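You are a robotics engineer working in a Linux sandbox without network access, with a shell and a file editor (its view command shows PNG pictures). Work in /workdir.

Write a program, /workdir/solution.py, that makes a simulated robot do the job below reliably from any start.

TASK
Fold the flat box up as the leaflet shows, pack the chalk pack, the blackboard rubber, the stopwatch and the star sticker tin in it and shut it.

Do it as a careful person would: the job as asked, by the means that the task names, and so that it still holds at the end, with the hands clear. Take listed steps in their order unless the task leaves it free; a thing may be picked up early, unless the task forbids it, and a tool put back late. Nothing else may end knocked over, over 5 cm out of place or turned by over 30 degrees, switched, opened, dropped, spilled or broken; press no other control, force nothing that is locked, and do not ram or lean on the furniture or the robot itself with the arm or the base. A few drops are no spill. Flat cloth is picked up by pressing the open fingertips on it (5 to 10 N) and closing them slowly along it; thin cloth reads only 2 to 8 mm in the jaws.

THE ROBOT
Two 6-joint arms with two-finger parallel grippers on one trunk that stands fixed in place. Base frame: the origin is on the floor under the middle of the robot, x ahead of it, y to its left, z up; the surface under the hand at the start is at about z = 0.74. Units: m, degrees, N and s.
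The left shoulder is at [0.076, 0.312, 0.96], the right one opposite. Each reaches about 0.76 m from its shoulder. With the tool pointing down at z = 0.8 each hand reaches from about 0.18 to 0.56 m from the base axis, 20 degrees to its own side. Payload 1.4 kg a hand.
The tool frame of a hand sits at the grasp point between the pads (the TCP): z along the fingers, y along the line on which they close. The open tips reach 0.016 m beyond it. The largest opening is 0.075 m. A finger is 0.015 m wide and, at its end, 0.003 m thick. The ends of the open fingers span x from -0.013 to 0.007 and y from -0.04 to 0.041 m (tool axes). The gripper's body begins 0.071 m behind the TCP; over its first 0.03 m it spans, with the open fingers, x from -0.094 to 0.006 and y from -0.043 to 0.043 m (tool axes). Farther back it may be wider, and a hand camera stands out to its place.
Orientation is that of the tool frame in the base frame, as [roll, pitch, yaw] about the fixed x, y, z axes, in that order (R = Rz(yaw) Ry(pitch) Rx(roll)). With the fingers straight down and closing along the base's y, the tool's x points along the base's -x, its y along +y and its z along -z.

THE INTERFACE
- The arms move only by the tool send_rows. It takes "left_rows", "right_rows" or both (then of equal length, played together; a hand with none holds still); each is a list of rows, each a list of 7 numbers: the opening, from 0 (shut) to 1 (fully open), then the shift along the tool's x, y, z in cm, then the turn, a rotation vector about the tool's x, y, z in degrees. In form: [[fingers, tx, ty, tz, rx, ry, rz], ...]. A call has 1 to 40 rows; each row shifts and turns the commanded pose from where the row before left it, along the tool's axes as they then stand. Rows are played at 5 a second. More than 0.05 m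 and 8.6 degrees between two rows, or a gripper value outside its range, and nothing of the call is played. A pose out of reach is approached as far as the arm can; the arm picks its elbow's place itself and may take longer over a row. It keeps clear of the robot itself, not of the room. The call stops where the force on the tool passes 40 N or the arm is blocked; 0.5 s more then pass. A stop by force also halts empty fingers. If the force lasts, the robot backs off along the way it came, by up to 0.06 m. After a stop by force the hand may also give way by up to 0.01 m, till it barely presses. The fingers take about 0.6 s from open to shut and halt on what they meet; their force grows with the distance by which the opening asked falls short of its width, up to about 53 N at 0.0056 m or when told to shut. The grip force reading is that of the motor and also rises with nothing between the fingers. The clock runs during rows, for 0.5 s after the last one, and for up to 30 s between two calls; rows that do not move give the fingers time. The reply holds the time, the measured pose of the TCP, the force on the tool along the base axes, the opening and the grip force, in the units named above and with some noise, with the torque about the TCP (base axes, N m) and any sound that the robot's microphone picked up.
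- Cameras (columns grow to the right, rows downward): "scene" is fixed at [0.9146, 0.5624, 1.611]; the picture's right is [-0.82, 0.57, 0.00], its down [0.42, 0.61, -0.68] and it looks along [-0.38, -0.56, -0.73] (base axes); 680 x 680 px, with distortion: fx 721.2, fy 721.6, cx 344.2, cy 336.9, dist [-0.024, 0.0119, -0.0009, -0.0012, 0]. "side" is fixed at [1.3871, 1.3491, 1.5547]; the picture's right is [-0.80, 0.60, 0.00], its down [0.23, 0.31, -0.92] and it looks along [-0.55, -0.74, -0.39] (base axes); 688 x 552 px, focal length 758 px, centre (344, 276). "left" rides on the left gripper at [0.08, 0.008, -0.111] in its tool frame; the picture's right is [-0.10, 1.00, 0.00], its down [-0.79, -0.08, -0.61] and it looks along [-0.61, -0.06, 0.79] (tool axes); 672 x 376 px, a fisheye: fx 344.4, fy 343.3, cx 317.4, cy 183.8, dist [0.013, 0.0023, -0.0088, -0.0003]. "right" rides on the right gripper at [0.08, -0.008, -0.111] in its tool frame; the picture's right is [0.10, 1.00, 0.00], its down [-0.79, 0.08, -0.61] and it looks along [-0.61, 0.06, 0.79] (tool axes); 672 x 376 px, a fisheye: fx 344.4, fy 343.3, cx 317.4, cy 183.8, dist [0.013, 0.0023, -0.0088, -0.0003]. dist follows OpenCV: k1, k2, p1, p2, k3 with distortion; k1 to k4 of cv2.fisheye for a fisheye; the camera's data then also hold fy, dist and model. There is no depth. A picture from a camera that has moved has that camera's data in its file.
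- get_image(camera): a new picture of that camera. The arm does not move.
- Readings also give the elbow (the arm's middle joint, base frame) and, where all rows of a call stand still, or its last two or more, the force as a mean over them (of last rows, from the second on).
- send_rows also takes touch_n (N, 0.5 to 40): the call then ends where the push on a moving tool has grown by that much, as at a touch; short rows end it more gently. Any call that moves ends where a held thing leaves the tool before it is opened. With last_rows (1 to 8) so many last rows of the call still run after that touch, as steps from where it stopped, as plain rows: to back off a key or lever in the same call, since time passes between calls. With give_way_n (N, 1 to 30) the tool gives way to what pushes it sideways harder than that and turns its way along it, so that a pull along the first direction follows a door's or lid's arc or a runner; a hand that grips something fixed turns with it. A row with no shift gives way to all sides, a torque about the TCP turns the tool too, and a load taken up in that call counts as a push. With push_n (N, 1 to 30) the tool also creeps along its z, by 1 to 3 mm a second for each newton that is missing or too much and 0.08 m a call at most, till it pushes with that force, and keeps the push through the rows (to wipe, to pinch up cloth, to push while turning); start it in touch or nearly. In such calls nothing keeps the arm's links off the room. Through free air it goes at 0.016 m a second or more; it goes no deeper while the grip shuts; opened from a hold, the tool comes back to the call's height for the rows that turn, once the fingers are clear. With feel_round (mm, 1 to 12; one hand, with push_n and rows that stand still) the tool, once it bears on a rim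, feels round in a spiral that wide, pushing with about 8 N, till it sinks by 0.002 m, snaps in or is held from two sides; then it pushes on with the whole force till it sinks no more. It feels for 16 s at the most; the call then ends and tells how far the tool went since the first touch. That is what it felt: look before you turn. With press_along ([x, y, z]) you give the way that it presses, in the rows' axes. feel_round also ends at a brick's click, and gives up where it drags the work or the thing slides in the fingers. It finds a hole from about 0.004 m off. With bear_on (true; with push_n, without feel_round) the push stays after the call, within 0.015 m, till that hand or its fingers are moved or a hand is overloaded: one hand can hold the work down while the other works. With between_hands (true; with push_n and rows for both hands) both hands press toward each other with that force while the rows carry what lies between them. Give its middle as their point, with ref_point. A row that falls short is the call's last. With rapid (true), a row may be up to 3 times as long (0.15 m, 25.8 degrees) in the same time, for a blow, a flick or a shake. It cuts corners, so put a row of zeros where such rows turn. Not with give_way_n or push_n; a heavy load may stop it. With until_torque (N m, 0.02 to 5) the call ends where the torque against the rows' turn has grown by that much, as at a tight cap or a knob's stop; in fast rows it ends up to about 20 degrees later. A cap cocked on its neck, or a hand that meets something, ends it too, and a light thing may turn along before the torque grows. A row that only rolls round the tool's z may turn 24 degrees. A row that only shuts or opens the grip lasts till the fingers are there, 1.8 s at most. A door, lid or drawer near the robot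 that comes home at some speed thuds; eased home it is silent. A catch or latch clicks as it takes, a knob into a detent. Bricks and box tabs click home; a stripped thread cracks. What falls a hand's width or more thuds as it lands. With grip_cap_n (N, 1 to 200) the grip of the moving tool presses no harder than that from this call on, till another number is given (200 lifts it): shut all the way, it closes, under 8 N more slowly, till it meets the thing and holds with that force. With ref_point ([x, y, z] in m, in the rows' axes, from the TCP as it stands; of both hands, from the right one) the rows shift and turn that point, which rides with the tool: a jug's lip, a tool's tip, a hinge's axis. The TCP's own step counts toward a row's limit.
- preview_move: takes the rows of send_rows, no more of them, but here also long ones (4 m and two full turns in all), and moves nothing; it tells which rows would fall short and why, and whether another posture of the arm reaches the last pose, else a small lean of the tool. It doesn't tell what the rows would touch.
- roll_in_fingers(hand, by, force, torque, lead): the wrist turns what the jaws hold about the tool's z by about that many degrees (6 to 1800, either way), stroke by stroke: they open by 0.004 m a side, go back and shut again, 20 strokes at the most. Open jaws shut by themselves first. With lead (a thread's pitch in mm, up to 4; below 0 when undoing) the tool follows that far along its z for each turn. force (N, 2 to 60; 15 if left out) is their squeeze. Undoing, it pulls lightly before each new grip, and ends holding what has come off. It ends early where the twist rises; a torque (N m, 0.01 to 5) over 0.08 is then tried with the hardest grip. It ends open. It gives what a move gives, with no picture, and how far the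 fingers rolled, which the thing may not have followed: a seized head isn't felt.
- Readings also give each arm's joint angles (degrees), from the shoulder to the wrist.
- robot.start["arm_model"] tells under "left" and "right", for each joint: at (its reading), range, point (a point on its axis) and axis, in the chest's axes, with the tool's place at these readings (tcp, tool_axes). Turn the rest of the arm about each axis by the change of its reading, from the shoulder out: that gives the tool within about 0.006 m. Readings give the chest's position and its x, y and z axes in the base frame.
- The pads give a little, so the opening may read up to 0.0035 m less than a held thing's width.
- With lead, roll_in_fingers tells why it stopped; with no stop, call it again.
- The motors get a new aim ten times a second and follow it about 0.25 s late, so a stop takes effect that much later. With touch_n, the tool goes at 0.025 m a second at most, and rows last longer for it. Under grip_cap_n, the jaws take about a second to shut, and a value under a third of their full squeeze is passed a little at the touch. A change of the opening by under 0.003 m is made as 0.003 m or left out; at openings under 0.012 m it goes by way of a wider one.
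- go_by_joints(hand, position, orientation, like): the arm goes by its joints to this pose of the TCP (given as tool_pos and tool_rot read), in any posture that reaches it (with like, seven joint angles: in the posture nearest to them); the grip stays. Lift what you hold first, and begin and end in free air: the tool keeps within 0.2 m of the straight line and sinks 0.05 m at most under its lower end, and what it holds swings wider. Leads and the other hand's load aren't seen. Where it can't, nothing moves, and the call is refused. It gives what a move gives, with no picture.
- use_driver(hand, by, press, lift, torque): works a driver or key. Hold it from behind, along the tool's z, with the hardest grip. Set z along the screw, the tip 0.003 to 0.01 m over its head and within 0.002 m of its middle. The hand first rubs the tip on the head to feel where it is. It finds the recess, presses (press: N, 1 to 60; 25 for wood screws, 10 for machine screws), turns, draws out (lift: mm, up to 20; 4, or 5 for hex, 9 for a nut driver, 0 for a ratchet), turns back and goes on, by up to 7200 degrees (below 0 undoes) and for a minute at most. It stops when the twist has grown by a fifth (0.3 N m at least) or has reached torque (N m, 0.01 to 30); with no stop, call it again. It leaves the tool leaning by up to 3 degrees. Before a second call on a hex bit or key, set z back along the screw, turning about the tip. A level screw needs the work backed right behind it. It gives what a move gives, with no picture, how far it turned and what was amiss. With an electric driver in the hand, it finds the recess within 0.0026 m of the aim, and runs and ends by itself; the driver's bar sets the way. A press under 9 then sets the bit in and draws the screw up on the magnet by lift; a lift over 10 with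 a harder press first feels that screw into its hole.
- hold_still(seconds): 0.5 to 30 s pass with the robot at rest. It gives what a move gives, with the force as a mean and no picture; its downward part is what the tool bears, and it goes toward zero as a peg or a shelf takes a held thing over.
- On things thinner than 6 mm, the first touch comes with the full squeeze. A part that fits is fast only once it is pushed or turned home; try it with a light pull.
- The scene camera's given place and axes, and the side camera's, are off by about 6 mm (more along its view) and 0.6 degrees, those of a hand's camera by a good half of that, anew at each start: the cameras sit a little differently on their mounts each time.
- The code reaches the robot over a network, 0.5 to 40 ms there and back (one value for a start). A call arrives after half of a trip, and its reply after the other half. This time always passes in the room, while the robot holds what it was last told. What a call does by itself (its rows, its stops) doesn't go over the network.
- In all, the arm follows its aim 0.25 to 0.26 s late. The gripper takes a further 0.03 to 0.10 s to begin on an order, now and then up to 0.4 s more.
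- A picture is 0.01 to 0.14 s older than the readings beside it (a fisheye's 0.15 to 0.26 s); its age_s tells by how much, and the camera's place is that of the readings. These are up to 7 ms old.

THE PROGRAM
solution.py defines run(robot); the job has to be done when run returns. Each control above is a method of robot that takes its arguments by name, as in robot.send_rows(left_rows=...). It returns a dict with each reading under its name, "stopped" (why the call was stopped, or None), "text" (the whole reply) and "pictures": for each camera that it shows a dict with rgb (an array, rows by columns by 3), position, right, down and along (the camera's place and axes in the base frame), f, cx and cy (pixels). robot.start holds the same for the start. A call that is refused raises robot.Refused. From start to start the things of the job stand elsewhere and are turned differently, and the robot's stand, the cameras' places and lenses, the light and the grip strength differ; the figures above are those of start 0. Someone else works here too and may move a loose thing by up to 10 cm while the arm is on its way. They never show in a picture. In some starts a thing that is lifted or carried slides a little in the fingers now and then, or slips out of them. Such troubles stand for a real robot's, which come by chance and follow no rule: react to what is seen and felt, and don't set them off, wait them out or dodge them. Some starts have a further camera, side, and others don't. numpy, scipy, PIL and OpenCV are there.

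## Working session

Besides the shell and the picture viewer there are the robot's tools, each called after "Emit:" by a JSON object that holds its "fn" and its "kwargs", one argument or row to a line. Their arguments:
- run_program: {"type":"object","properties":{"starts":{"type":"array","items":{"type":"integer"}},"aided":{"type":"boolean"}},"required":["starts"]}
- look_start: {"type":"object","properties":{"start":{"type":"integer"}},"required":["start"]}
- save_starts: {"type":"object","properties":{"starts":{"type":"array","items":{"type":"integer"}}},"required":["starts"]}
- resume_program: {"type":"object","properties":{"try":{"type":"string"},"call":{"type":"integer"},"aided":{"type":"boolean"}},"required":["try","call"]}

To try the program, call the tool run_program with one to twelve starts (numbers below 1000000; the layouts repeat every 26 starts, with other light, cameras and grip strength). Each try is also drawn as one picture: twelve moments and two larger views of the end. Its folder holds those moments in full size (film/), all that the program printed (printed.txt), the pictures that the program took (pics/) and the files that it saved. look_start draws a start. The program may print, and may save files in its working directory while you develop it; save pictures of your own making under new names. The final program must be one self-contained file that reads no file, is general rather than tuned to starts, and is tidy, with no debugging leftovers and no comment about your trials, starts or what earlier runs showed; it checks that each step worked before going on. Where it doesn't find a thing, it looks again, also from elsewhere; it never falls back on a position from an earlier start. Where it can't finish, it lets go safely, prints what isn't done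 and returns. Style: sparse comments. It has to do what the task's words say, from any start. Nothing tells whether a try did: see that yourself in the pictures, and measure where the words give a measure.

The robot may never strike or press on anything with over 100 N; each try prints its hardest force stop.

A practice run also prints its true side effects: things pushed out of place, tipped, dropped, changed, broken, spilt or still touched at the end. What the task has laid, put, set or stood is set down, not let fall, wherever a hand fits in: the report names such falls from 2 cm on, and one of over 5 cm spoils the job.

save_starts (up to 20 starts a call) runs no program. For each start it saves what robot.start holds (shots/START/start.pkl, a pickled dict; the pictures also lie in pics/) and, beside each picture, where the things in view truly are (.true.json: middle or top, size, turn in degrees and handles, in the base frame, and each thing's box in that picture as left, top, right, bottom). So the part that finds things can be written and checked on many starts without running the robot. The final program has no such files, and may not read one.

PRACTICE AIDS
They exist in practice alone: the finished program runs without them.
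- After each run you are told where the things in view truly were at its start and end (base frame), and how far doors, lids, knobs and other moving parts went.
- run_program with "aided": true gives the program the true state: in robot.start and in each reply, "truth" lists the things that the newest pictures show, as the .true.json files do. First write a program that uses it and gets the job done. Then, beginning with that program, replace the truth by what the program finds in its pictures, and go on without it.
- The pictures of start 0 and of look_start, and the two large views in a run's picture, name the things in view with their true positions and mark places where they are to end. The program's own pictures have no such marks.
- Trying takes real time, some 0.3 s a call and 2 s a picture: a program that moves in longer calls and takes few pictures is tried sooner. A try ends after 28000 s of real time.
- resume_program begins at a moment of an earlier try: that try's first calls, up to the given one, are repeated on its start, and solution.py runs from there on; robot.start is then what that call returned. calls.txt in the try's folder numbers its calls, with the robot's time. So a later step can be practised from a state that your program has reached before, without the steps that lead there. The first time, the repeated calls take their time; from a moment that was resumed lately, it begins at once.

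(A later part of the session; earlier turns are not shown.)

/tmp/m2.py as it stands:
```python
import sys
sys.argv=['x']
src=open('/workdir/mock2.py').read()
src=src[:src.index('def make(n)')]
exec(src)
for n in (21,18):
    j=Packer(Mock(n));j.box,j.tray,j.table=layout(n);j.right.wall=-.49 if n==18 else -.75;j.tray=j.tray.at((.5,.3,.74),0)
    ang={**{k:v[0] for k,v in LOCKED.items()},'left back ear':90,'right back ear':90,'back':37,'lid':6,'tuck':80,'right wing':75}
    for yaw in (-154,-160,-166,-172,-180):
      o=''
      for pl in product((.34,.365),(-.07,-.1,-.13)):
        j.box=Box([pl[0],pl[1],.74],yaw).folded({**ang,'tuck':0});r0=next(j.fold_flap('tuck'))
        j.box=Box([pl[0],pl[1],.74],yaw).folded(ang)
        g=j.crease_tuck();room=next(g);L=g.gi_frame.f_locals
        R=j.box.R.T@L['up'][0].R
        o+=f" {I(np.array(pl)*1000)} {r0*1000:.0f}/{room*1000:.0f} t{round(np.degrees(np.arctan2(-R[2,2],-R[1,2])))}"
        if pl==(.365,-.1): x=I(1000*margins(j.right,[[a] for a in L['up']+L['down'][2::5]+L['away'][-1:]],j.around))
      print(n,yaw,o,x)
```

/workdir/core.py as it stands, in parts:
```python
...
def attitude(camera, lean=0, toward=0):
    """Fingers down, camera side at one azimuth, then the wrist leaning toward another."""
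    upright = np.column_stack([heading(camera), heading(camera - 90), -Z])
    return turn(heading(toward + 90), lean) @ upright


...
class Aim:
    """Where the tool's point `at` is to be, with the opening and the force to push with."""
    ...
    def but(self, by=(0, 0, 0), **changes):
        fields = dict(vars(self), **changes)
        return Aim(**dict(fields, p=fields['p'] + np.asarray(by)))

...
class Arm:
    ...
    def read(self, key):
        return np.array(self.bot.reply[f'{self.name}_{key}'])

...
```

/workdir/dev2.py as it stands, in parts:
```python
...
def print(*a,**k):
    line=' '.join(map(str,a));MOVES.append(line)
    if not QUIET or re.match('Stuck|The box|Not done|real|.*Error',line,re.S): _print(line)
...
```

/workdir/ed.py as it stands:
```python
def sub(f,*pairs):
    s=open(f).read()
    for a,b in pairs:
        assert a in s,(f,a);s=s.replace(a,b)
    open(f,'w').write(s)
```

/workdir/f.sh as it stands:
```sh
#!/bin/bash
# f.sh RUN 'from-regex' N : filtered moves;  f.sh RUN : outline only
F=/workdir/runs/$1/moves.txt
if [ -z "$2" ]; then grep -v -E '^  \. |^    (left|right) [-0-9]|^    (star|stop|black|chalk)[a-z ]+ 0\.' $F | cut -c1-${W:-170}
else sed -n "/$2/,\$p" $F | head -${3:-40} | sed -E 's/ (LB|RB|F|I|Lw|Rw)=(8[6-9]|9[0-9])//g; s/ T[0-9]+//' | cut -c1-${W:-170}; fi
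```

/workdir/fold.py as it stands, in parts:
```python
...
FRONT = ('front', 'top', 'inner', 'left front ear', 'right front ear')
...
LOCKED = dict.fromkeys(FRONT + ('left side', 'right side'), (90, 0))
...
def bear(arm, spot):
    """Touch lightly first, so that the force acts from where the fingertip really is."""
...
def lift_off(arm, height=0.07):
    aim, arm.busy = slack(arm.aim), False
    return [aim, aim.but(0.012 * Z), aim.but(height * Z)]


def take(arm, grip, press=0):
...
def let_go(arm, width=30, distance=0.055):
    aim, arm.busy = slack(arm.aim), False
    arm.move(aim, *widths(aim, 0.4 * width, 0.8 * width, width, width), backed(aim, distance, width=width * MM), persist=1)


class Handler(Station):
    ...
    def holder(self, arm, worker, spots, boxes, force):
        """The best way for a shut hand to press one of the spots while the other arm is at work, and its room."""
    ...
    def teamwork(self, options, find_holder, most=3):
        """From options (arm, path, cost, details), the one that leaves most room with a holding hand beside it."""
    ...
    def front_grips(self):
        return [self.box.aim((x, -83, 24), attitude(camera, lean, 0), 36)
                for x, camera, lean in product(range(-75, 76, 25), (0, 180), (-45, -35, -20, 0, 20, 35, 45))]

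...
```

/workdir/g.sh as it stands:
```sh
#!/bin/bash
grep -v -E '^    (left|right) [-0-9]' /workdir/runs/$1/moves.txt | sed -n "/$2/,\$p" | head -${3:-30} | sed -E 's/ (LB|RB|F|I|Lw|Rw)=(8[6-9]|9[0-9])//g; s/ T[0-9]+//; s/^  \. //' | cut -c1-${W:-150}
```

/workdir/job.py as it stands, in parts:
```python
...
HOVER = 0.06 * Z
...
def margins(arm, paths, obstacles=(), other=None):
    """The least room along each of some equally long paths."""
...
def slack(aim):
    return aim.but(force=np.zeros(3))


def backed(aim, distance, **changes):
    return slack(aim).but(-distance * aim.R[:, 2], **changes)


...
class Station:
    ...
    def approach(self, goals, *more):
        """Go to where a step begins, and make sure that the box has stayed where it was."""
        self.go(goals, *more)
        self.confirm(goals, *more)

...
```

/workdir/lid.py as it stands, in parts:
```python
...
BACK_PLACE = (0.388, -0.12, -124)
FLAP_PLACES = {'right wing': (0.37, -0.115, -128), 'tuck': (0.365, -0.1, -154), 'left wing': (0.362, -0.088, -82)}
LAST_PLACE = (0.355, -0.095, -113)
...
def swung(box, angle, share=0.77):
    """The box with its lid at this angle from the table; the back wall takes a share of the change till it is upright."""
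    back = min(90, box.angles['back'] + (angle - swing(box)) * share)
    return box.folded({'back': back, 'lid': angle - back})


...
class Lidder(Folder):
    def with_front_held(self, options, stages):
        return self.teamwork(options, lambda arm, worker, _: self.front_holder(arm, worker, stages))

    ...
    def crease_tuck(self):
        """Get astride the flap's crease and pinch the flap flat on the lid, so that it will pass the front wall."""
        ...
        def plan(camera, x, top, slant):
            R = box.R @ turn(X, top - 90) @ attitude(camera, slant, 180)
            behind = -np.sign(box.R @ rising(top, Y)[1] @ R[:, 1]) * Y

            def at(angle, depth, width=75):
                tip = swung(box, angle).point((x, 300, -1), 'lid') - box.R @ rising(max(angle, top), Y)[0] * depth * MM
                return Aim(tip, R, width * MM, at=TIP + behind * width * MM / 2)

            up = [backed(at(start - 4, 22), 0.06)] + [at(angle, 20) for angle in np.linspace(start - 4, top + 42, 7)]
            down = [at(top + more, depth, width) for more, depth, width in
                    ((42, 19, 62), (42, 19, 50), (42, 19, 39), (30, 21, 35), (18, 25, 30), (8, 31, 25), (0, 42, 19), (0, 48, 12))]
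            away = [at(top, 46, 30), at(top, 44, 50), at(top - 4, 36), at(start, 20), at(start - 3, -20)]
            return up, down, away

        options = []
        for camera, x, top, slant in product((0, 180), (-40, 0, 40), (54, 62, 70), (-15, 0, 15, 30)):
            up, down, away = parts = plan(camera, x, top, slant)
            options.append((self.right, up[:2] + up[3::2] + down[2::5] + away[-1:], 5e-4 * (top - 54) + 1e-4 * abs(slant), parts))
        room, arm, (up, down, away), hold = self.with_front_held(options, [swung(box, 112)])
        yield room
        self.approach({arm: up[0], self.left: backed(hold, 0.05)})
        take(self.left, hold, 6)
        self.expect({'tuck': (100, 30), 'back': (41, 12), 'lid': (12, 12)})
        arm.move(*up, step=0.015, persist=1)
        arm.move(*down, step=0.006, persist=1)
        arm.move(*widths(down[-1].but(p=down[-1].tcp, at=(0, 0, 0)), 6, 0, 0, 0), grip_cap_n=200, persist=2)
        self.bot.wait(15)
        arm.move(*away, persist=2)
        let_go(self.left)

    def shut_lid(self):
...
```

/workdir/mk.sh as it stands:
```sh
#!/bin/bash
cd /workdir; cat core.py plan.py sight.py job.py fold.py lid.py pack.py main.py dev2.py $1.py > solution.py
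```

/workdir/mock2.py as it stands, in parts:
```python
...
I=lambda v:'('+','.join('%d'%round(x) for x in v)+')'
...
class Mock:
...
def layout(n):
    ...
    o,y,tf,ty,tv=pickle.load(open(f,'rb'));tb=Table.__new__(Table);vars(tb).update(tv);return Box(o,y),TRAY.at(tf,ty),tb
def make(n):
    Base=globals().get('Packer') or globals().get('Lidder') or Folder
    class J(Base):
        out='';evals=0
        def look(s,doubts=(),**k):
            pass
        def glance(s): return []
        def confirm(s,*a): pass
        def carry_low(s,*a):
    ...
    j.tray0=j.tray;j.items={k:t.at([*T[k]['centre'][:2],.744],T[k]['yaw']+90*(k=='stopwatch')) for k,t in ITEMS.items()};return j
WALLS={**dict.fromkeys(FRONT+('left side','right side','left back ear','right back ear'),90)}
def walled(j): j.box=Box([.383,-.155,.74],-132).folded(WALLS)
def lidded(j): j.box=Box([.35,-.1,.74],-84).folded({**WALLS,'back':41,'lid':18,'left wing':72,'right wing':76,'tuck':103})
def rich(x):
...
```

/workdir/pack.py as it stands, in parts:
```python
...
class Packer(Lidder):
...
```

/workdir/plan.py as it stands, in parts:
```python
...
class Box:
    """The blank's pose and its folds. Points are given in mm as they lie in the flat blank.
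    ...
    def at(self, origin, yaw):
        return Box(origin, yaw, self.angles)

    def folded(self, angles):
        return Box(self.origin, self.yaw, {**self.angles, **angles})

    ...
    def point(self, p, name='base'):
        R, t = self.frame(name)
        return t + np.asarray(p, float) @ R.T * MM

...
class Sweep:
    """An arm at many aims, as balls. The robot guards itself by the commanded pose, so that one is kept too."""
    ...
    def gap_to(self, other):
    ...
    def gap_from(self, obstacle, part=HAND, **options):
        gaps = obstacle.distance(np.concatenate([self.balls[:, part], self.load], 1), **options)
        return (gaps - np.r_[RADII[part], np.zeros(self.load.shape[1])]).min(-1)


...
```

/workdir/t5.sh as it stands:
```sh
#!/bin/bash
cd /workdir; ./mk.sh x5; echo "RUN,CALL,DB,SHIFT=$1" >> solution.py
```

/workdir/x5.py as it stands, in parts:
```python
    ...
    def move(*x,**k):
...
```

```bash
cd /workdir && export OMP_NUM_THREADS=1 OPENBLAS_NUM_THREADS=1; sed -n 88,146p plan.py; cat > /tmp/m3.py <<'E'
import sys
sys.argv=['x']
src=open('/workdir/mock2.py').read()
src=src[:src.index('def make(n)')]
exec(src)
n=21
j=Packer(Mock(n));j.box,j.tray,j.table=layout(n);j.right.wall=-.49 if n==18 else -.75;j.tray=j.tray.at((.5,.3,.74),0)
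ang={**{k:v[0] for k,v in LOCKED.items()},'left back ear':90,'right back ear':90,'back':37,'lid':6,'tuck':80,'right wing':75}
for yaw in (-154,-166):
    j.box=Box([.365,-.1,.74],yaw).folded(ang)
    g=j.crease_tuck();room=next(g);L=g.gi_frame.f_locals
    grips=j.front_grips();sw=Sweep(j.left,grips);w=Sweep(j.right,L['up'])
    own=margins(j.left,[[g,backed(g,.05)] for g in grips],j.around)
    for nm,v in dict(own=own,worker=sw.gap_to(w),lid=sw.gap_from(swung(j.box,112),skip=FRONT),lid104=sw.gap_from(swung(j.box,104),skip=FRONT),box=sw.gap_from(j.box,skip=FRONT)).items():
        print(yaw,nm,[I(1000*v[i*14:i*14+14][own[i*14:i*14+14]>0]) for i in (0,1,3)])
    print([(k//7,(-45,-35,-20,0,20,35,45)[k%7]) for k in range(14) if own[14+k]>0])
E
python /tmp/m3.py
```

```text
FINGER_BALLS = np.array([[0, 2, 9, 5], [-14, 3, -3, 5], [0, 3, -5, 6], [-27, 5, -16, 7], [-6, 6, -20, 11], [-43, 8, -30, 10],
                         [-12, 12, -40, 14], [-38, 12, -46, 14], [-60, 11, -45, 12], [-76, 11, -58, 16],
                         [-90, 18, -59, 8], [-2, 19, -54, 9]]) * MM
HAND_BALLS = np.array([[-72, 22, -78, 25], [-72, -22, -78, 25], [-18, 22, -78, 25], [-18, -22, -78, 25], [-92, 31, -72, 10],
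                       [-92, -31, -72, 10], [-44, 0, -120, 33], [88, 0, -121, 18], [40, 0, -117, 12], [-44, 0, -166, 37]]) * MM
LINK_BALLS = {3: np.array([[83, 7, 63, 44], [53, 2, 60, 45], [7, -3, 3, 57], [80, -18, 77, 25]]) * MM,
              2: np.array([[-7, -7, -5, 62], [42, -42, 42, 51], [140, -7, 22, 36], [224, 1, 11, 54]]) * MM,
              1: np.array([[83, -15, -6, 58]]) * MM}
RADII = np.concatenate([FINGER_BALLS, FINGER_BALLS, HAND_BALLS, *LINK_BALLS.values()])[:, 3]
FINGERS, BEHIND_FINGERS, PALM, HAND = slice(0, 24), slice(24, None), slice(24, 38), slice(0, 38)
ABOVE_PADS = [*range(5, 12), *range(17, 34)]


def arm_balls(side, q, width):
    p, R, joints, axes = forward(side, q)
    finger = FINGER_BALLS[:, :3] + width[..., None, None] / 2 * Y
    hand = np.concatenate([finger, finger * [1, -1, 1], HAND_BALLS[:, :3] + 0 * p[..., None, :]], -2)
    balls, across = [p[..., None, :] + hand @ np.swapaxes(R, -1, -2)], axes[..., 1, :]
    for j, link in LINK_BALLS.items():
        along = unit(joints[..., j + 1, :] - joints[..., j, :])
        balls.append(joints[..., [j], :] + link[:, :3] @ np.stack([along, side * across, np.cross(along, across)], -2))
    return np.concatenate(balls, -2)


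class Sweep:
    """An arm at many aims, as balls. The robot guards itself by the commanded pose, so that one is kept too."""

    def __init__(self, arm, aims):
        p, tcp, R, width, force = (np.array([getattr(aim, name) for aim in aims])
                                   for name in ('p', 'tcp', 'R', 'width', 'force'))
        q, margin = inverse(arm.side, tcp, R)
        commanded = arm.motor_joints(q) + push_torques(arm.side, q, p, force) / STIFFNESS
        self.balls, self.commanded = arm_balls(arm.side, q, width), arm_balls(arm.side, commanded, width)
        self.load = tcp[:, None] + arm.load @ np.swapaxes(R, 1, 2)
        x, y, z = np.moveaxis(self.commanded[:, :-3], -1, 0)
        beam = np.hypot(np.maximum(x - 0.164, 0), np.maximum(z - 0.852, 0))
        post = np.hypot(np.maximum(np.hypot(x - 0.063, np.abs(y) - 0.298) - 0.056, 0), np.maximum(z - 1.02, 0))
        body = (np.minimum(beam, post) - RADII[:-3]).min(-1) - 0.005
        table = (self.balls[..., 2] - RADII)[:, BEHIND_FINGERS].min(-1) - TABLE
        limits = np.degrees(np.minimum(commanded - LOW, HIGH - commanded).min(-1))
        joints = np.min([margin + 8, limits, 152 - np.degrees(commanded[:, 2])], 0) * 0.002
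        self.room = np.min([body, table, joints, (self.balls[..., 1] - RADII).min(-1) - arm.wall], 0)

    def gap_to(self, other):
        gap = np.inf
        for ours, others in ((self.balls, other.balls), (self.commanded, other.commanded)):
            ours = ours.astype(np.float32)
            own_squares = (ours ** 2).sum(-1)[..., None]
            for theirs in others.astype(np.float32):
                squares = own_squares + (theirs ** 2).sum(-1) - 2 * ours @ theirs.T
                gap = np.minimum(gap, ((np.sqrt(np.abs(squares)) - RADII.astype(np.float32)).min(-1) - RADII).min(-1))
        return gap

    def gap_from(self, obstacle, part=HAND, **options):
        gaps = obstacle.distance(np.concatenate([self.balls[:, part], self.load], 1), **options)
        return (gaps - np.r_[RADII[part], np.zeros(self.load.shape[1])]).min(-1)


-154 own ['(5,53,80,50,35,21,35,32,10)', '(19,57,71,28,13,4,27,43,32,10)', '(5,38,64,27,17,41,18)']
-154 worker ['(99,77,48,14,-7,32,-8,15,37)', '(84,63,27,-7,-21,45,13,-15,29,48)', '(78,69,38,-13,22,-30,20)']
-154 lid ['(-3,-3,-26,-33,-33,-33,-30,-22,-6)', '(-7,-6,-28,-36,-32,-26,-34,-32,-20,-17)', '(-15,-2,-32,-31,-32,-36,-31)']
-154 lid104 ['(-3,-3,-7,-8,-5,-7,-7,5,12)', '(-7,1,-8,-9,-9,-4,-8,-8,3,5)', '(-15,0,-7,-10,-5,-9,-8)']
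-154 box ['(-3,-3,8,18,0,19,22,23,24)', '(-7,9,29,16,-9,33,44,31,14,9)', '(-15,0,36,57,57,36,0)']
[(0, -20), (0, 0), (0, 20), (0, 35), (0, 45), (1, -20), (1, 0), (1, 20), (1, 35), (1, 45)]
-166 own ['(37,86,59,40,5,9,9)', '(46,81,35,19,11,17,10)', '(10,58,33,11,26,9)']
-166 worker ['(89,57,22,19,17,45,73)', '(76,37,13,21,22,61,90)', '(81,50,9,9,57,99)']
-166 lid ['(-3,-17,-21,-27,-25,-22,-5)', '(8,-19,-24,-30,-25,-23,-12)', '(0,-24,-23,-30,-28,-16)']
-166 lid104 ['(-3,0,-2,-4,0,6,19)', '(9,-2,-4,-9,-2,5,9)', '(0,-3,-5,-7,-5,-15)']
-166 box ['(-3,8,18,0,22,23,24)', '(9,29,16,-9,31,14,9)', '(0,36,57,36,0,-15)']
[(0, 0), (0, 20), (0, 35), (0, 45), (1, 20), (1, 35), (1, 45)]
```

```bash
cd /workdir && export OMP_NUM_THREADS=1 OPENBLAS_NUM_THREADS=1; python - <<'E'
from ed import sub
sub('lid.py',('''        room, arm, (up, down, away), hold = self.with_front_held(options, [swung(box, 112)])
        yield room
        self.approach({arm: up[0], self.left: backed(hold, 0.05)})
        take(self.left, hold, 6)
''','''        spots, boxes = list(product((-40, 0, 40), (-20, 15))), [box, swung(box, 112)]
        room, arm, (up, down, away), hold = self.teamwork(options, lambda arm, worker, _: self.holder(arm, worker, spots, boxes, 14))
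        yield room
        self.approach({arm: up[0], self.left: slack(hold).but(HOVER)})
        bear(self.left, hold)
'''),('''        arm.move(*away, persist=2)
        let_go(self.left)
''','''        arm.move(*away, persist=2)
        self.left.move(*lift_off(self.left))
'''))
E
sed -i 's/for yaw in (-154,-160,-166,-172,-180)/for yaw in (-142,-154,-166)/; s/o+=f" {I(np.array(pl)\*1000)} {r0\*1000:.0f}\/{room\*1000:.0f} t/o+=f" {I(np.array(pl)*1000)} {r0*1000:.0f}\/{room*1000:.0f} L{lean_of(L[chr(104)+chr(111)+chr(108)+chr(100)]):.0f} t/' /tmp/m2.py; python /tmp/m2.py
```

```text
21 -142  (340,-70) 17/-12 L15 t62 (340,-100) 12/-13 L15 t62 (340,-130) 9/-9 L30 t70 (365,-70) 11/-12 L15 t62 (365,-100) 20/-13 L15 t70 (365,-130) 20/-9 L30 t70 (10,37,34,34,36,41,48,58,58,45,15)
21 -154  (340,-70) 14/-2 L30 t62 (340,-100) 0/-2 L30 t62 (340,-130) -2/-2 L30 t70 (365,-70) 15/-2 L30 t62 (365,-100) 12/-2 L30 t62 (365,-130) 9/-2 L30 t70 (16,44,40,39,41,45,52,61,60,52,23)
21 -166  (340,-70) 20/-3 L30 t54 (340,-100) 19/-3 L30 t54 (340,-130) 7/-3 L30 t62 (365,-70) 20/-3 L30 t54 (365,-100) 20/-3 L30 t54 (365,-130) 17/-3 L30 t62 (22,51,49,48,50,54,61,69,69,62,29)
18 -142  (340,-70) -45/-12 L15 t62 (340,-100) -57/-13 L15 t62 (340,-130) -87/-9 L30 t70 (365,-70) -45/-12 L15 t62 (365,-100) -57/-13 L15 t70 (365,-130) -84/-9 L30 t70 (10,37,34,34,36,41,48,58,58,45,15)
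18 -154  (340,-70) -57/-2 L30 t62 (340,-100) -74/-2 L30 t62 (340,-130) -91/-2 L30 t62 (365,-70) -57/-2 L30 t62 (365,-100) -76/-2 L30 t70 (365,-130) -107/-2 L30 t70 (30,55,50,48,49,52,59,67,67,60,35)
18 -166  (340,-70) -57/-3 L30 t62 (340,-100) -74/-3 L30 t70 (340,-130) -95/-7 L30 t70 (365,-70) -57/-3 L30 t62 (365,-100) -81/-3 L30 t70 (365,-130) -108/-3 L30 t70 (17,44,36,32,30,32,37,44,45,43,25)
```

```bash
cd /workdir && export OMP_NUM_THREADS=1 OPENBLAS_NUM_THREADS=1; python - <<'E'
from ed import sub
sub('lid.py',('list(product((-40, 0, 40), (-20, 15))), [box, swung(box, 112)]','list(product((-45, 0, 45), (-45, -28, -10))), [box, swung(box, 106)]'))
E
sed -i 's/for n in (21,18)/for n in (21,)/' /tmp/m2.py; python /tmp/m2.py; W=170 ./g.sh 094_start96 'folding in the tuck' 3; ./f.sh 094_start96 | head -70 | cut -c1-150
```

```text
21 -142  (340,-70) 17/-0 L30 t62 (340,-100) 12/-1 L30 t70 (340,-130) 9/-2 L30 t70 (365,-70) 11/-0 L30 t70 (365,-100) 20/-0 L30 t70 (365,-130) 20/-1 L30 t70 (10,37,34,34,36,41,48,58,58,45,15)
21 -154  (340,-70) 14/-2 L15 t62 (340,-100) 0/-2 L15 t62 (340,-130) -2/1 L42 t70 (365,-70) 15/-2 L15 t62 (365,-100) 12/-2 L15 t62 (365,-130) 9/1 L42 t70 (16,44,40,39,41,45,52,61,60,52,23)
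21 -166  (340,-70) 20/4 L30 t54 (340,-100) 19/-2 L15 t54 (340,-130) 7/-2 L15 t62 (365,-70) 20/4 L30 t54 (365,-100) 20/3 L30 t54 (365,-130) 17/-2 L15 t62 (22,51,49,48,50,54,61,69,69,62,29)
folding in the tuck at (346,-53,244)
#910 d(3,-4)+0 |r (300,135,205) F(-1,2,-1) w75
#912 d(3,-4)-0 |l (-75,-84,88) F(-2,-3,1) w36
survey (331,157,260) #86 t123 d(2,-3)-0
lifting the blank at (331,157,260)
  look v3 s0.86 (348,59,-107) #114 t155 d(1,-2)-0
  look v3 s0.84 (364,-27,-114) #137 t179 d(1,-2)-0
  look v3 s0.84 (393,-116,-121) #160 t202 d(1,-4)-0
  look v3 s0.82 (402,-103,-121) #188 t244 d(1,-3)+0 Ls=21/25 Rs=78/45
folding up the right side at (402,-103,239)
    the fingers are empty
  look v2 s0.75 (412,-100,-125) #205 t261 d(0,-3)-0 Ls=20/25 Rs=77/35
    the fingers are empty
  look v2 s0.77 (413,-100,-125) #222 t274 d(0,-3)-0 Ls=20/25 Rs=78/35
    the fingers are empty
  look v2 s0.76 (413,-100,-125) #239 t287 d(0,-3)-0 Ls=20/25 Rs=78/35
    the fingers are empty
  look v2 s0.74 (413,-100,-125) #256 t300 d(0,-4)-0 Ls=20/25 Rs=79/35
    the fingers are empty
  look v2 s0.75 (412,-100,-125) #273 t313 d(-1,-3)-0 Ls=20/25 Rs=80/35
    the fingers are empty
  look v2 s0.75 (413,-101,-125) #290 t326 d(-1,-4)-0 Ls=20/25 Rs=80/35
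    the fingers are empty
  look v2 s0.75 (413,-101,-125) #307 t338 d(-1,-4)-0 Ls=20/25 Rs=80/35
  look v3 s0.74 (409,-98,-125) #318 t348 d(0,1)+0 Ls=21/25 Rs=80/35
    the box has moved
  look v3 s0.72 (411,-98,-125) #331 t358 d(1,-1)+0 Ls=21/25 Rs=80/35
  look v3 s0.67 (411,-98,-125) #342 t365 d(0,-1)+0 Ls=21/25 Rs=80/35
  look v3 s0.75 (412,-97,-125) #381 t433 d(2,-1)+0 Rs=86/86 RF=-39/-40 RB=-39/-40
  look v3 s0.78 (411,-97,-125) #392 t447 d(1,0)+0
  look v3 s0.77 (411,-96,-125) #431 t514 d(0,0)+0 Rs=97/96 RF=-43/-43 RB=-42/-43
folding up the left side at (411,-96,235)
  look v2 s0.79 (391,-153,-129) #448 t536 d(0,-2)-0 Ls=21/25
  look v3 s0.74 (393,-151,-129) #484 t600 d(4,-3)+0 Ls=96/96 LF=-43/-44 LB=-44/-44
folding in the right front ear at (393,-151,231)
  look v2 s0.78 (382,-103,-151) #501 t623 d(2,-1)+0
  look v3 s0.84 (384,-102,-151) #528 t659 d(3,-1)-1 RF=54/55
  look v5 s0.82 (384,-102,-151) #571 t749 d(4,-1)-0 RF=84/83
folding in the left front ear at (384,-102,209)
  look v3 s0.82 (385,-102,-152) #598 t786 d(5,-1)-0 LF=51/55
  look v3 s0.79 (384,-103,-151) #626 t850 d(3,-2)-0 LF=81/82
folding in the right back ear at (384,-103,209)
  look v3 s0.77 (388,-103,-151) #656 t916 d(4,-2)-0 RB=91/90
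folding in the left back ear at (388,-103,209)
  look v3 s0.79 (386,-103,-151) #684 t976 d(2,-2)-1 LB=91/90
starting the front wall at (386,-103,209)
  look v3 s0.80 (387,-106,-151) #714 t1016 d(3,-2)-0 F=22/21
locking the front wall at (387,-106,209)
  look v2 s0.83 (390,-126,-140) #731 t1035 d(3,-3)-0
  look v4 s0.64 (390,-127,-140) #799 t1099 d(2,-2)-0 Ls=89/90 Rs=90/90 LF=90/90 RF=90/90? F=90/90 I=90/90
folding up the back wall at (390,-127,220)
  look v3 s0.76 (358,-98,-112) #818 t1130 d(1,-4)-0
  look v3 s0.78 (356,-98,-113) #848 t1169 d(0,-4)+0 B=44/11? lid=5/8
folding in the right wing at (356,-98,247)
  look v3 s0.80 (345,-55,-116) #867 t1192 d(1,-4)-0
  look v4 s0.84 (346,-53,-116) #908 t1269 d(3,-4)-0 B=43/41 lid=4/7 Rw=75/76
folding in the tuck at (346,-53,244)
  look v3 s0.78 (361,-69,-139) #927 t1296 d(4,-3)+0 LF=94/90
  look v4 s0.82 (359,-69,-139) #966 t1366 d(2,-3)-0 LF=94/90 B=38/36 lid=5/7 tk=82/80
creasing the tuck at (359,-69,221)
  look v3 s0.74 (369,-96,-154) #985 t1390 d(9,-2)+0 LF=93/90
  look v3 s0.71 (363,-99,-154) #1028 t1446 d(2,-3)-0 B=11/6 lid=35/40 tk=85/80
  look v3 s0.78 (363,-98,-154) #1068 t1504 d(2,-2)+0 LF=93/90 B=14/18? lid=42/42 tk=103/104
folding in the left wing at (363,-98,206)
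  look v3 s0.78 (358,-85,-82) #1087 t1525 d(-1,-2)+0 LF=94/90
  look v3 s0.73 (354,-88,-82) #1117 t1584 d(-3,-3)-0 LF=94/90 B=5/7? lid=41/40 Lw=55/58
  look v3 s0.71 (355,-84,-83) #1128 t1594 d(1,-4)+1 LF=94/90
  look v3 s0.66 (349,-85,-81) #1154 t1638 d(-3,-3)-1 LF=94/90 B=4/7? lid=40/40 Lw=54/58
  look v5 s0.75 (348,-87,-82) #1199 t1714 d(-3,-2)-0 B=4/6 lid=41/38 Lw=69/70 Rw=79/76
packing the star sticker tin at (348,-87,278)
  look v3 s0.77 (353,-92,-113) #1218 t1737 d(1,-3)-0 LF=94/90
    star sticker tin 17 28
  look v3 s0.78 (353,-95,-113) #1254 t1774 d(-1,-4)-0 B=3/6 lid=41/37
```

```bash
cd /workdir && export OMP_NUM_THREADS=1 OPENBLAS_NUM_THREADS=1; sed -n 76,87p plan.py; cat > /tmp/m3.py <<'E'
import sys
sys.argv=['x']
src=open('/workdir/mock2.py').read()
src=src[:src.index('def make(n)')]
exec(src)
n=21
j=Packer(Mock(n));j.box,j.tray,j.table=layout(n);j.right.wall=-.49 if n==18 else -.75;j.tray=j.tray.at((.5,.3,.74),0)
ang={**{k:v[0] for k,v in LOCKED.items()},'left back ear':90,'right back ear':90,'back':37,'lid':6,'tuck':80,'right wing':75}
for yaw in (-154,-166):
    j.box=Box([.365,-.1,.74],yaw).folded(ang)
    g=j.crease_tuck();room=next(g);L=g.gi_frame.f_locals;w=Sweep(j.right,L['up'])
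    rows=[];aims=[]
    for x,y,c,l,t in product((-45,0,45),(-45,-28,-10,10),range(0,360,30),(15,30,42),range(0,360,45)):
        rows.append((x,y,c,l,t));aims.append(Aim(j.box.point((x,y,3)),attitude(c,l,t),0,-14*Z))
    sw=Sweep(j.left,aims);ok=sw.room>.005
    rows=np.array(rows)[ok];aims=[a for a,o in zip(aims,ok) if o];sw=Sweep(j.left,aims);s2=Sweep(j.left,[a.but(HOVER) for a in aims])
    G=np.array([sw.room,sw.gap_to(w),sw.gap_from(j.box),sw.gap_from(swung(j.box,106)),s2.gap_to(w),s2.gap_from(swung(j.box,106))]).T*1000
    for i in np.argsort(-G[:,:4].min(1))[:7]: print(yaw,rows[i],I(G[i]))
E
python /tmp/m3.py
```

```text
        return Aim(self.point(p, name), axes @ R, width * MM, axes @ np.asarray(force, float), at)

    def distance(self, points, skip=()):
        nearest = np.full(points.shape[:-1], 1e3)
        for name, (_, _, _, (x0, x1, y0, y1)) in PANELS.items():
            if name not in skip and self.frame(name)[0][2, 2] < 0.99:
                p = self.local(points, name)
                nearest = np.minimum(nearest, np.linalg.norm(p - np.clip(p, [x0, y0, 0], [x1, y1, 3]), axis=-1))
        return nearest * MM


# ---------------------------------------------------------------- room to move
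-154 [-45 -10 150  42 135] (29,46,5,5,25,-1)
-154 [  0 -10 150  42 135] (18,8,5,5,6,-1)
-154 [-45 -10  30  42  45] (6,77,4,4,55,0)
-154 [-45 -10 120  42 135] (29,23,14,3,6,0)
-154 [ 45  10 180  42  90] (32,68,2,2,41,-6)
-154 [-45 -28 120  42 135] (29,32,1,1,23,14)
-154 [  0 -28 120  42 135] (29,13,1,1,9,14)
-166 [-45 -10  90  42  90] (27,82,11,10,49,2)
-166 [  0 -10  90  42  90] (27,49,11,9,40,2)
-166 [ 45 -10  90  42  90] (27,35,11,8,25,2)
-166 [  0 -10 120  42  90] (35,65,5,5,42,0)
-166 [ 45 -10 120  42  90] (35,39,5,5,27,0)
-166 [-45 -10 150  42 135] (29,38,5,5,37,-1)
-166 [  0 -10 150  42 135] (19,35,5,5,26,-1)
```

```bash
cd /workdir && export OMP_NUM_THREADS=1 OPENBLAS_NUM_THREADS=1; python - <<'E'
from ed import sub
sub('lid.py',('''        spots, boxes = list(product((-45, 0, 45), (-45, -28, -10))), [box, swung(box, 106)]
        room, arm, (up, down, away), hold = self.teamwork(options, lambda arm, worker, _: self.holder(arm, worker, spots, boxes, 14))
        yield room
        self.approach({arm: up[0], self.left: slack(hold).but(HOVER)})
        bear(self.left, hold)
''','''        room, arm, (up, down, away), hold = self.with_front_held(options, [swung(box, 99)])
        yield room
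        self.approach({arm: up[0], self.left: backed(hold, 0.05)})
        take(self.left, hold, 6)
'''),('''        arm.move(*away, persist=2)
        self.left.move(*lift_off(self.left))
''','''        arm.move(*away, persist=2)
        let_go(self.left)
'''),('(54, 62, 70), (-15','(54, 61), (-15'),('top + 42, 7)','top + 40, 7)'),
('((42, 19, 62), (42, 19, 50), (42, 19, 39), (30, 21, 35)','((40, 17, 62), (40, 17, 50), (40, 17, 38), (30, 20, 34)'),
('[at(angle, 20) for','[at(angle, 18) for'),("'tuck': (0.365, -0.1, -154)","'tuck': (0.365, -0.09, -160)"))
E
sed -i 's/for n in (21,)/for n in (21,18)/; s/for yaw in (-142,-154,-166)/for yaw in (-148,-154,-160,-166)/' /tmp/m2.py; python /tmp/m2.py; grep -n "def track" -A52 sight.py
```

```text
21 -148  (340,-70) 10/14 L0 t61 (340,-100) 7/6 L0 t61 (340,-130) 4/-2 L0 t61 (365,-70) 20/6 L0 t61 (365,-100) 18/-2 L0 t61 (365,-130) -0/-12 L0 t61 (-2,27,25,25,27,32,38,47,47,38,5)
21 -154  (340,-70) 14/20 L0 t61 (340,-100) 0/19 L0 t61 (340,-130) -2/11 L0 t61 (365,-70) 15/20 L20 t61 (365,-100) 12/14 L0 t61 (365,-130) 9/5 L0 t61 (14,41,38,37,38,42,48,57,56,50,20)
21 -160  (340,-70) 20/20 L0 t54 (340,-100) 16/20 L20 t61 (340,-130) 2/20 L0 t61 (365,-70) 20/20 L0 t54 (365,-100) 14/20 L0 t61 (365,-130) 3/18 L0 t61 (23,49,46,45,46,50,56,63,63,59,29)
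21 -166  (340,-70) 20/20 L0 t54 (340,-100) 19/20 L0 t54 (340,-130) 7/20 L20 t61 (365,-70) 20/20 L0 t54 (365,-100) 20/20 L0 t54 (365,-130) 17/20 L0 t61 (22,50,47,47,49,53,58,66,66,62,29)
18 -148  (340,-70) -45/14 L0 t61 (340,-100) -57/6 L0 t61 (340,-130) -83/-15 L0 t61 (365,-70) -45/6 L0 t61 (365,-100) -71/-2 L0 t61 (365,-130) -94/-28 L0 t61 (-2,27,25,25,27,32,38,47,47,38,5)
18 -154  (340,-70) -57/20 L0 t61 (340,-100) -74/16 L0 t61 (340,-130) -91/-2 L20 t61 (365,-70) -57/20 L20 t61 (365,-100) -76/8 L0 t61 (365,-130) -107/-20 L20 t61 (8,35,33,33,35,39,46,54,54,46,14)
18 -160  (340,-70) -57/18 L0 t54 (340,-100) -75/19 L20 t61 (340,-130) -92/-31 L20 t61 (365,-70) -57/20 L0 t61 (365,-100) -70/16 L0 t61 (365,-130) -103/-45 L0 t61 (16,42,40,39,41,45,51,58,58,53,21)
18 -166  (340,-70) -57/20 L0 t61 (340,-100) -74/0 L20 t61 (340,-130) -95/-33 L20 t61 (365,-70) -57/20 L20 t61 (365,-100) -81/4 L20 t61 (365,-130) -108/-45 L20 t61 (4,39,53,52,52,55,60,67,68,65,21)
310:def track(views, box, doubts):
311-    """Fit the box to the views; `doubts` has the degrees by which folds may be off.
312-
313-    Gives the box, the evidence for it, the share of its edges that were found, and how far off each fold may still be.
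314-    """
315-    def settled(names):
316-        return ~belongs([kin for name in names for kin in family(name)])
317-
318-    unsure, rivals = [name for name in NAMES if name in doubts], {}
319-    box = best_shift(views, box, settled(unsure))
320-    aimed, box = refine(views, box, {}, settled(unsure))[:2]
321-    for i, name in enumerate(unsure):
322-        box, rivals[name] = best_angle(aimed, box, name, doubts[name], settled(unsure[i + 1:]))
323-    aimed, box, share, spread = refine(views, box, {name: doubts.get(name, 2) for name in NAMES if box.angles[name] and name != 'top'}, True)
324-    return box, evidence(aimed, box), share, {**spread, **{name: max(spread.get(name, 0), rivals[name]) for name in unsure}}
325-
326-
327-# ---------------------------------------------------------------- calibration
328-
329-SCENE_DOUBT = np.array([0.008] * 3 + [0.011] * 3)
330-HAND_DOUBT = np.array([0.015] * 3 + [0.07] * 3)
331-ARM_DOUBT = np.array([0.03] * 6 + [0.004] * 3 + [0.006] * 3 + [1e-4, 0.001, 0.002, 0.01, 0.03, 0.01])
332-FINGERTIPS = np.array([[7, -38.5, 11.5], [7, 38.5, 11.5]]) * MM
333-
334-
335-def resect(view, box, doubt, reaches):
336-    """Move the camera till the flat blank's edges fit; gives the number found and the pose's covariance."""
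337-    position, axes = view.pose
338-    d = np.zeros(6)
339-
340-    def pose(d):
341-        return position + d[:3], spin(d[3:]) @ axes
342-
343-    for reach in reaches:
344-        edges = Edges(view, box).match(reach)
345-        fit = least_squares(lambda d: np.r_[soften(edges.misses(pose=pose(d)), reach / 3) / 2, d / doubt], d,
346-                            x_scale=0.01, max_nfev=12)
347-        d = fit.x
348-        view.pose = pose(d)
349-    return edges, np.linalg.inv(fit.jac.T @ fit.jac)
350-
351-
352-class Fix:
353-    """Where a picture puts its camera relative to the flat blank."""
354-
355-    def __init__(self, view, box):
356-        self.view, self.given = view, view.pose
357-        box = search(view, box, 0.05, np.arange(-9, 10, 1.5))[1]
358-        (position, axes), points, fits = view.pose, Edges(view, box).points, []
359-        pivot = points.sum(0) / max(len(points), 1)
360-        for zoom, *tilt in product((1, 0.92, 1.08), (0, -0.07, 0.07), (0, -0.07, 0.07)):
361-            Q = spin([*tilt, 0])
362-            view.pose = pivot + zoom * Q @ (position - pivot), Q @ axes
```

```bash
cd /workdir && ./t5.sh "'094_start99',635,0,(0,0,0)"
```

```text
(no output)
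```

Emit:
{"fn": "resume_program", "kwargs": {
  "try": "094_start99",
  "call": 635,
  "aided": true
}}

```text
start 99: the program ran to its end; ended at 1077 s after 91 calls; force stops 0; side effects: none; picture: runs/097_start99/film.png
truly, at the start (base frame, m): flat box middle [0.382, -0.114, 0.741], turned -128.0 degrees; chalk pack middle [0.654, 0.284, 0.754], turned -44.0 degrees; flat box inside top [0.383, -0.115, 0.743], turned -128.0 degrees; blackboard rubber middle [0.587, 0.219, 0.754], turned -51.0 degrees; stopwatch middle [0.732, 0.202, 0.753], turned -37.0 degrees; star sticker tin middle [0.661, 0.138, 0.753], turned -62.0 degrees; flat box front wall middle [0.294, -0.046, 0.741], turned to -0.0 degrees (shut 90.0, open 0.0); flat box right side middle [0.305, -0.214, 0.741], turned to 0.0 degrees (shut 90.0, open 0.0); flat box right front ear middle [0.216, -0.145, 0.741], turned to -0.0 degrees (shut 90.0, open 0.0); flat box wall top middle [0.272, -0.029, 0.741], turned to -0.0 degrees (shut 90.0, open 0.0); flat box inner wall middle [0.25, -0.013, 0.741], turned to -0.0 degrees (shut 90.0, open 0.0); flat box back wall middle [0.47, -0.182, 0.741], turned to -0.0 degrees (shut 90.0, open 0.0); flat box right back ear middle [0.393, -0.282, 0.741], turned to 0.0 degrees (shut 90.0, open 0.0); flat box left side middle [0.459, -0.015, 0.741], turned to 0.0 degrees (shut 90.0, open 0.0); flat box left front ear middle [0.37, 0.054, 0.741], turned to -0.0 degrees (shut 90.0, open 0.0); flat box left back ear middle [0.547, -0.082, 0.741], turned to 0.0 degrees (shut 90.0, open 0.0)
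truly, at the end (base frame, m): flat box middle [0.374, -0.11, 0.741], turned -154.0 degrees; chalk pack middle [0.654, 0.284, 0.754], turned -44.0 degrees; flat box inside top [0.375, -0.111, 0.743], turned -154.0 degrees; blackboard rubber middle [0.587, 0.219, 0.754], turned -51.0 degrees; stopwatch middle [0.732, 0.202, 0.753], turned -37.0 degrees; star sticker tin middle [0.661, 0.138, 0.753], turned -62.0 degrees; flat box wall top middle [0.338, -0.034, 0.791], turned to 81.8 degrees (shut 90.0, open 0.0); flat box lid flap middle [0.471, -0.311, 0.897], turned to 104.1 degrees (shut 90.0, open 0.0); flat box inner wall middle [0.34, -0.038, 0.767], turned to 97.3 degrees (shut 90.0, open 0.0); flat box front wall middle [0.337, -0.031, 0.766], turned to 89.5 degrees (shut 90.0, open 0.0); flat box lid middle [0.454, -0.275, 0.829], turned to 7.3 degrees (shut 90.0, open 0.0); flat box right lid wing middle [0.356, -0.31, 0.844], turned to 70.0 degrees (shut 90.0, open 0.0); flat box left side middle [0.466, -0.066, 0.766], turned to 90.2 degrees (shut 90.0, open 0.0); flat box right side middle [0.283, -0.154, 0.766], turned to 90.3 degrees (shut 90.0, open 0.0); flat box left back ear middle [0.477, -0.153, 0.766], turned to 90.3 degrees (shut 90.0, open 0.0); flat box left lid wing middle [0.559, -0.226, 0.832], turned to 1.2 degrees (shut 90.0, open 0.0)
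truly, parts that move: flat box front wall turns from 90 (shut) to 0 (open) degrees: -0 at the start, -0 to 90 on the way, 89.5 at the end; flat box right side turns from 90 (shut) to 0 (open) degrees: 0 at the start, 0 to 90.3 on the way, 90.3 at the end; flat box right front ear turns from 90 (shut) to 0 (open) degrees: -0 at the start, -0 to -0 on the way, -0 at the end; flat box wall top turns from 90 (shut) to 0 (open) degrees: -0 at the start, -0 to 82 on the way, 81.8 at the end; flat box inner wall turns from 90 (shut) to 0 (open) degrees: -0 at the start, -0 to 98.6 on the way, 97.3 at the end; flat box back wall turns from 90 (shut) to 0 (open) degrees: -0 at the start, -0 to 86.4 on the way, 48.6 at the end; flat box right back ear turns from 90 (shut) to 0 (open) degrees: 0 at the start, 0 to 90 on the way, 90 at the end; flat box left side turns from 90 (shut) to 0 (open) degrees: 0 at the start, 0 to 90.2 on the way, 90.2 at the end
s42 l6 t75 (-2,-36)(69,-11) F-1 | s48 l6 t75 (-4,16)(70,33) F0 | s59 l8 t75 (-2,17)(73,21) F0 | s68 l9 t75 (-1,18)(73,10) F1 | s78 l10 t75 (-1,18)(71,-3) F1 | s88 l12 t75 (-2,18)(64,-16) F1 | s99 l13 t75 (-3,19)(58,-26) F1 | s100 l14 t75 (-3,19)(46,-19) F1 | s100 l14 t77 (-3,20)(36,-11) F0 | s101 l14 t81 (-4,18)(25,-7) F0 | s92 l14 t92 (-6,17)(24,-1) F0 | s80 l14 t113 (-4,19)(24,9) F0 | s71 l14 t133 (-2,22)(21,18) F1 | s61 l9 t157 (-3,37)(15,37) F3 | s61 l9 t169 (-3,43)(8,43) F3 | s62 l11 t172 (-2,43)(6,43) F3 | s62 l11 t172 (-2,43)(6,43) F3 | s62 l11 t172 (-2,43)(6,43) F3 | s62 l11 t172 (-2,43)(6,43) F3 | s60 l9 t138 (-1,46)(29,46) F0 | s60 l8 t104 (-1,44)(49,44) F0 | s57 l8 t104 (-5,34)(70,38) F-1 | s45 l7 t104 (-12,19)(60,39) F0 | s45 l7 t104 (-13,-18)(59,2) F-1
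real s 128 cpu 1
```

```bash
cd /workdir && ./t5.sh "'094_start99',635,4,(0,0,7)"
```

```text
(no output)
```

Emit:
{"fn": "resume_program", "kwargs": {
  "try": "094_start99",
  "call": 635,
  "aided": true
}}

```text
start 99: the program ran to its end; ended at 1027 s after 37 calls; force stops 0; side effects: none; picture: runs/098_start99/film.png
truly, at the start (base frame, m): flat box middle [0.382, -0.114, 0.741], turned -128.0 degrees; chalk pack middle [0.654, 0.284, 0.754], turned -44.0 degrees; flat box inside top [0.383, -0.115, 0.743], turned -128.0 degrees; blackboard rubber middle [0.587, 0.219, 0.754], turned -51.0 degrees; stopwatch middle [0.732, 0.202, 0.753], turned -37.0 degrees; star sticker tin middle [0.661, 0.138, 0.753], turned -62.0 degrees; flat box front wall middle [0.294, -0.046, 0.741], turned to -0.0 degrees (shut 90.0, open 0.0); flat box right side middle [0.305, -0.214, 0.741], turned to 0.0 degrees (shut 90.0, open 0.0); flat box right front ear middle [0.216, -0.145, 0.741], turned to -0.0 degrees (shut 90.0, open 0.0); flat box wall top middle [0.272, -0.029, 0.741], turned to -0.0 degrees (shut 90.0, open 0.0); flat box inner wall middle [0.25, -0.013, 0.741], turned to -0.0 degrees (shut 90.0, open 0.0); flat box back wall middle [0.47, -0.182, 0.741], turned to -0.0 degrees (shut 90.0, open 0.0); flat box right back ear middle [0.393, -0.282, 0.741], turned to 0.0 degrees (shut 90.0, open 0.0); flat box left side middle [0.459, -0.015, 0.741], turned to 0.0 degrees (shut 90.0, open 0.0); flat box left front ear middle [0.37, 0.054, 0.741], turned to -0.0 degrees (shut 90.0, open 0.0); flat box left back ear middle [0.547, -0.082, 0.741], turned to 0.0 degrees (shut 90.0, open 0.0)
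truly, at the end (base frame, m): flat box middle [0.374, -0.109, 0.741], turned -154.0 degrees; chalk pack middle [0.654, 0.284, 0.754], turned -44.0 degrees; flat box inside top [0.374, -0.11, 0.743], turned -154.0 degrees; blackboard rubber middle [0.587, 0.219, 0.754], turned -51.0 degrees; stopwatch middle [0.732, 0.202, 0.753], turned -37.0 degrees; star sticker tin middle [0.661, 0.138, 0.753], turned -62.0 degrees; flat box wall top middle [0.337, -0.034, 0.791], turned to 81.5 degrees (shut 90.0, open 0.0); flat box inner wall middle [0.339, -0.037, 0.767], turned to 97.6 degrees (shut 90.0, open 0.0); flat box front wall middle [0.336, -0.031, 0.766], turned to 89.5 degrees (shut 90.0, open 0.0); flat box lid flap middle [0.475, -0.32, 0.901], turned to 75.3 degrees (shut 90.0, open 0.0); flat box left side middle [0.465, -0.065, 0.766], turned to 90.2 degrees (shut 90.0, open 0.0); flat box right lid wing middle [0.357, -0.312, 0.842], turned to 70.0 degrees (shut 90.0, open 0.0); flat box lid middle [0.454, -0.276, 0.827], turned to 6.9 degrees (shut 90.0, open 0.0); flat box right side middle [0.282, -0.153, 0.766], turned to 90.3 degrees (shut 90.0, open 0.0); flat box left back ear middle [0.476, -0.152, 0.766], turned to 90.3 degrees (shut 90.0, open 0.0); flat box right back ear middle [0.343, -0.216, 0.766], turned to 90.0 degrees (shut 90.0, open 0.0)
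truly, parts that move: flat box front wall turns from 90 (shut) to 0 (open) degrees: -0 at the start, -0 to 89.5 on the way, 89.5 at the end; flat box right side turns from 90 (shut) to 0 (open) degrees: 0 at the start, 0 to 90.3 on the way, 90.3 at the end; flat box right front ear turns from 90 (shut) to 0 (open) degrees: -0 at the start, -0 to -0 on the way, -0 at the end; flat box wall top turns from 90 (shut) to 0 (open) degrees: -0 at the start, -0 to 81.5 on the way, 81.5 at the end; flat box inner wall turns from 90 (shut) to 0 (open) degrees: -0 at the start, -0 to 97.6 on the way, 97.6 at the end; flat box back wall turns from 90 (shut) to 0 (open) degrees: -0 at the start, -0 to -0 on the way, -0 at the end; flat box right back ear turns from 90 (shut) to 0 (open) degrees: 0 at the start, 0 to 90 on the way, 90 at the end; flat box left side turns from 90 (shut) to 0 (open) degrees: 0 at the start, 0 to 90.2 on the way, 90.2 at the end
  look v3 s0.72 (368,-98,-153) #672 t1027 d(-1,13)-1 F=93/90
  File "solution.py", line 1343, in confirm
    self.look()
  File "solution.py", line 2580, in look2
    d=s.outcomes[0];r=look(s,*a,**k);say('  look '+track2.last+' '+I([*s.box.origin[:2]*1000,wrap(s.box.yaw)]),show=d);STATES[s.bot.robot.n]=snapshot(s);return r
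  File "solution.py", line 2551, in snapshot
    return pickle.dumps(plain(dict(job=d,arms=[{k:v for k,v in vars(a).items() if k!='bot'} for a in job.arms],n=job.bot.robot.n)))
AttributeError: Can't get local object 'run.<locals>.move'


real s 22 cpu 2
```

```bash
cd /workdir && ./t5.sh "'094_start99',635,-4,(0,0,-8)"
```

```text
(no output)
```

Emit:
{"fn": "resume_program", "kwargs": {
  "try": "094_start99",
  "call": 635,
  "aided": true
}}

```text
start 99: the program ran to its end; ended at 1027 s after 37 calls; force stops 0; side effects: none; picture: runs/099_start99/film.png
truly, at the start (base frame, m): flat box middle [0.382, -0.114, 0.741], turned -128.0 degrees; chalk pack middle [0.654, 0.284, 0.754], turned -44.0 degrees; flat box inside top [0.383, -0.115, 0.743], turned -128.0 degrees; blackboard rubber middle [0.587, 0.219, 0.754], turned -51.0 degrees; stopwatch middle [0.732, 0.202, 0.753], turned -37.0 degrees; star sticker tin middle [0.661, 0.138, 0.753], turned -62.0 degrees; flat box front wall middle [0.294, -0.046, 0.741], turned to -0.0 degrees (shut 90.0, open 0.0); flat box right side middle [0.305, -0.214, 0.741], turned to 0.0 degrees (shut 90.0, open 0.0); flat box right front ear middle [0.216, -0.145, 0.741], turned to -0.0 degrees (shut 90.0, open 0.0); flat box wall top middle [0.272, -0.029, 0.741], turned to -0.0 degrees (shut 90.0, open 0.0); flat box inner wall middle [0.25, -0.013, 0.741], turned to -0.0 degrees (shut 90.0, open 0.0); flat box back wall middle [0.47, -0.182, 0.741], turned to -0.0 degrees (shut 90.0, open 0.0); flat box right back ear middle [0.393, -0.282, 0.741], turned to 0.0 degrees (shut 90.0, open 0.0); flat box left side middle [0.459, -0.015, 0.741], turned to 0.0 degrees (shut 90.0, open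 0.0); flat box left front ear middle [0.37, 0.054, 0.741], turned to -0.0 degrees (shut 90.0, open 0.0); flat box left back ear middle [0.547, -0.082, 0.741], turned to 0.0 degrees (shut 90.0, open 0.0)
truly, at the end (base frame, m): flat box middle [0.374, -0.109, 0.741], turned -154.0 degrees; chalk pack middle [0.654, 0.284, 0.754], turned -44.0 degrees; flat box inside top [0.374, -0.11, 0.743], turned -154.0 degrees; blackboard rubber middle [0.587, 0.219, 0.754], turned -51.0 degrees; stopwatch middle [0.732, 0.202, 0.753], turned -37.0 degrees; star sticker tin middle [0.661, 0.138, 0.753], turned -62.0 degrees; flat box wall top middle [0.337, -0.034, 0.791], turned to 81.5 degrees (shut 90.0, open 0.0); flat box inner wall middle [0.339, -0.037, 0.767], turned to 97.6 degrees (shut 90.0, open 0.0); flat box front wall middle [0.336, -0.031, 0.766], turned to 89.5 degrees (shut 90.0, open 0.0); flat box lid flap middle [0.475, -0.32, 0.901], turned to 75.3 degrees (shut 90.0, open 0.0); flat box right lid wing middle [0.357, -0.312, 0.842], turned to 70.0 degrees (shut 90.0, open 0.0); flat box left side middle [0.465, -0.065, 0.766], turned to 90.2 degrees (shut 90.0, open 0.0); flat box lid middle [0.454, -0.276, 0.827], turned to 6.9 degrees (shut 90.0, open 0.0); flat box right side middle [0.282, -0.153, 0.766], turned to 90.3 degrees (shut 90.0, open 0.0); flat box left back ear middle [0.476, -0.152, 0.766], turned to 90.3 degrees (shut 90.0, open 0.0); flat box right back ear middle [0.343, -0.216, 0.766], turned to 90.0 degrees (shut 90.0, open 0.0)
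truly, parts that move: flat box front wall turns from 90 (shut) to 0 (open) degrees: -0 at the start, -0 to 89.5 on the way, 89.5 at the end; flat box right side turns from 90 (shut) to 0 (open) degrees: 0 at the start, 0 to 90.3 on the way, 90.3 at the end; flat box right front ear turns from 90 (shut) to 0 (open) degrees: -0 at the start, -0 to -0 on the way, -0 at the end; flat box wall top turns from 90 (shut) to 0 (open) degrees: -0 at the start, -0 to 81.5 on the way, 81.5 at the end; flat box inner wall turns from 90 (shut) to 0 (open) degrees: -0 at the start, -0 to 97.6 on the way, 97.6 at the end; flat box back wall turns from 90 (shut) to 0 (open) degrees: -0 at the start, -0 to -0 on the way, -0 at the end; flat box right back ear turns from 90 (shut) to 0 (open) degrees: 0 at the start, 0 to 90 on the way, 90 at the end; flat box left side turns from 90 (shut) to 0 (open) degrees: 0 at the start, 0 to 90.2 on the way, 90.2 at the end
  look v3 s0.62 (363,-106,-154) #672 t1027 d(-9,7)-0
  File "solution.py", line 1343, in confirm
    self.look()
  File "solution.py", line 2580, in look2
    d=s.outcomes[0];r=look(s,*a,**k);say('  look '+track2.last+' '+I([*s.box.origin[:2]*1000,wrap(s.box.yaw)]),show=d);STATES[s.bot.robot.n]=snapshot(s);return r
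  File "solution.py", line 2551, in snapshot
    return pickle.dumps(plain(dict(job=d,arms=[{k:v for k,v in vars(a).items() if k!='bot'} for a in job.arms],n=job.bot.robot.n)))
AttributeError: Can't get local object 'run.<locals>.move'


real s 23 cpu 2
```

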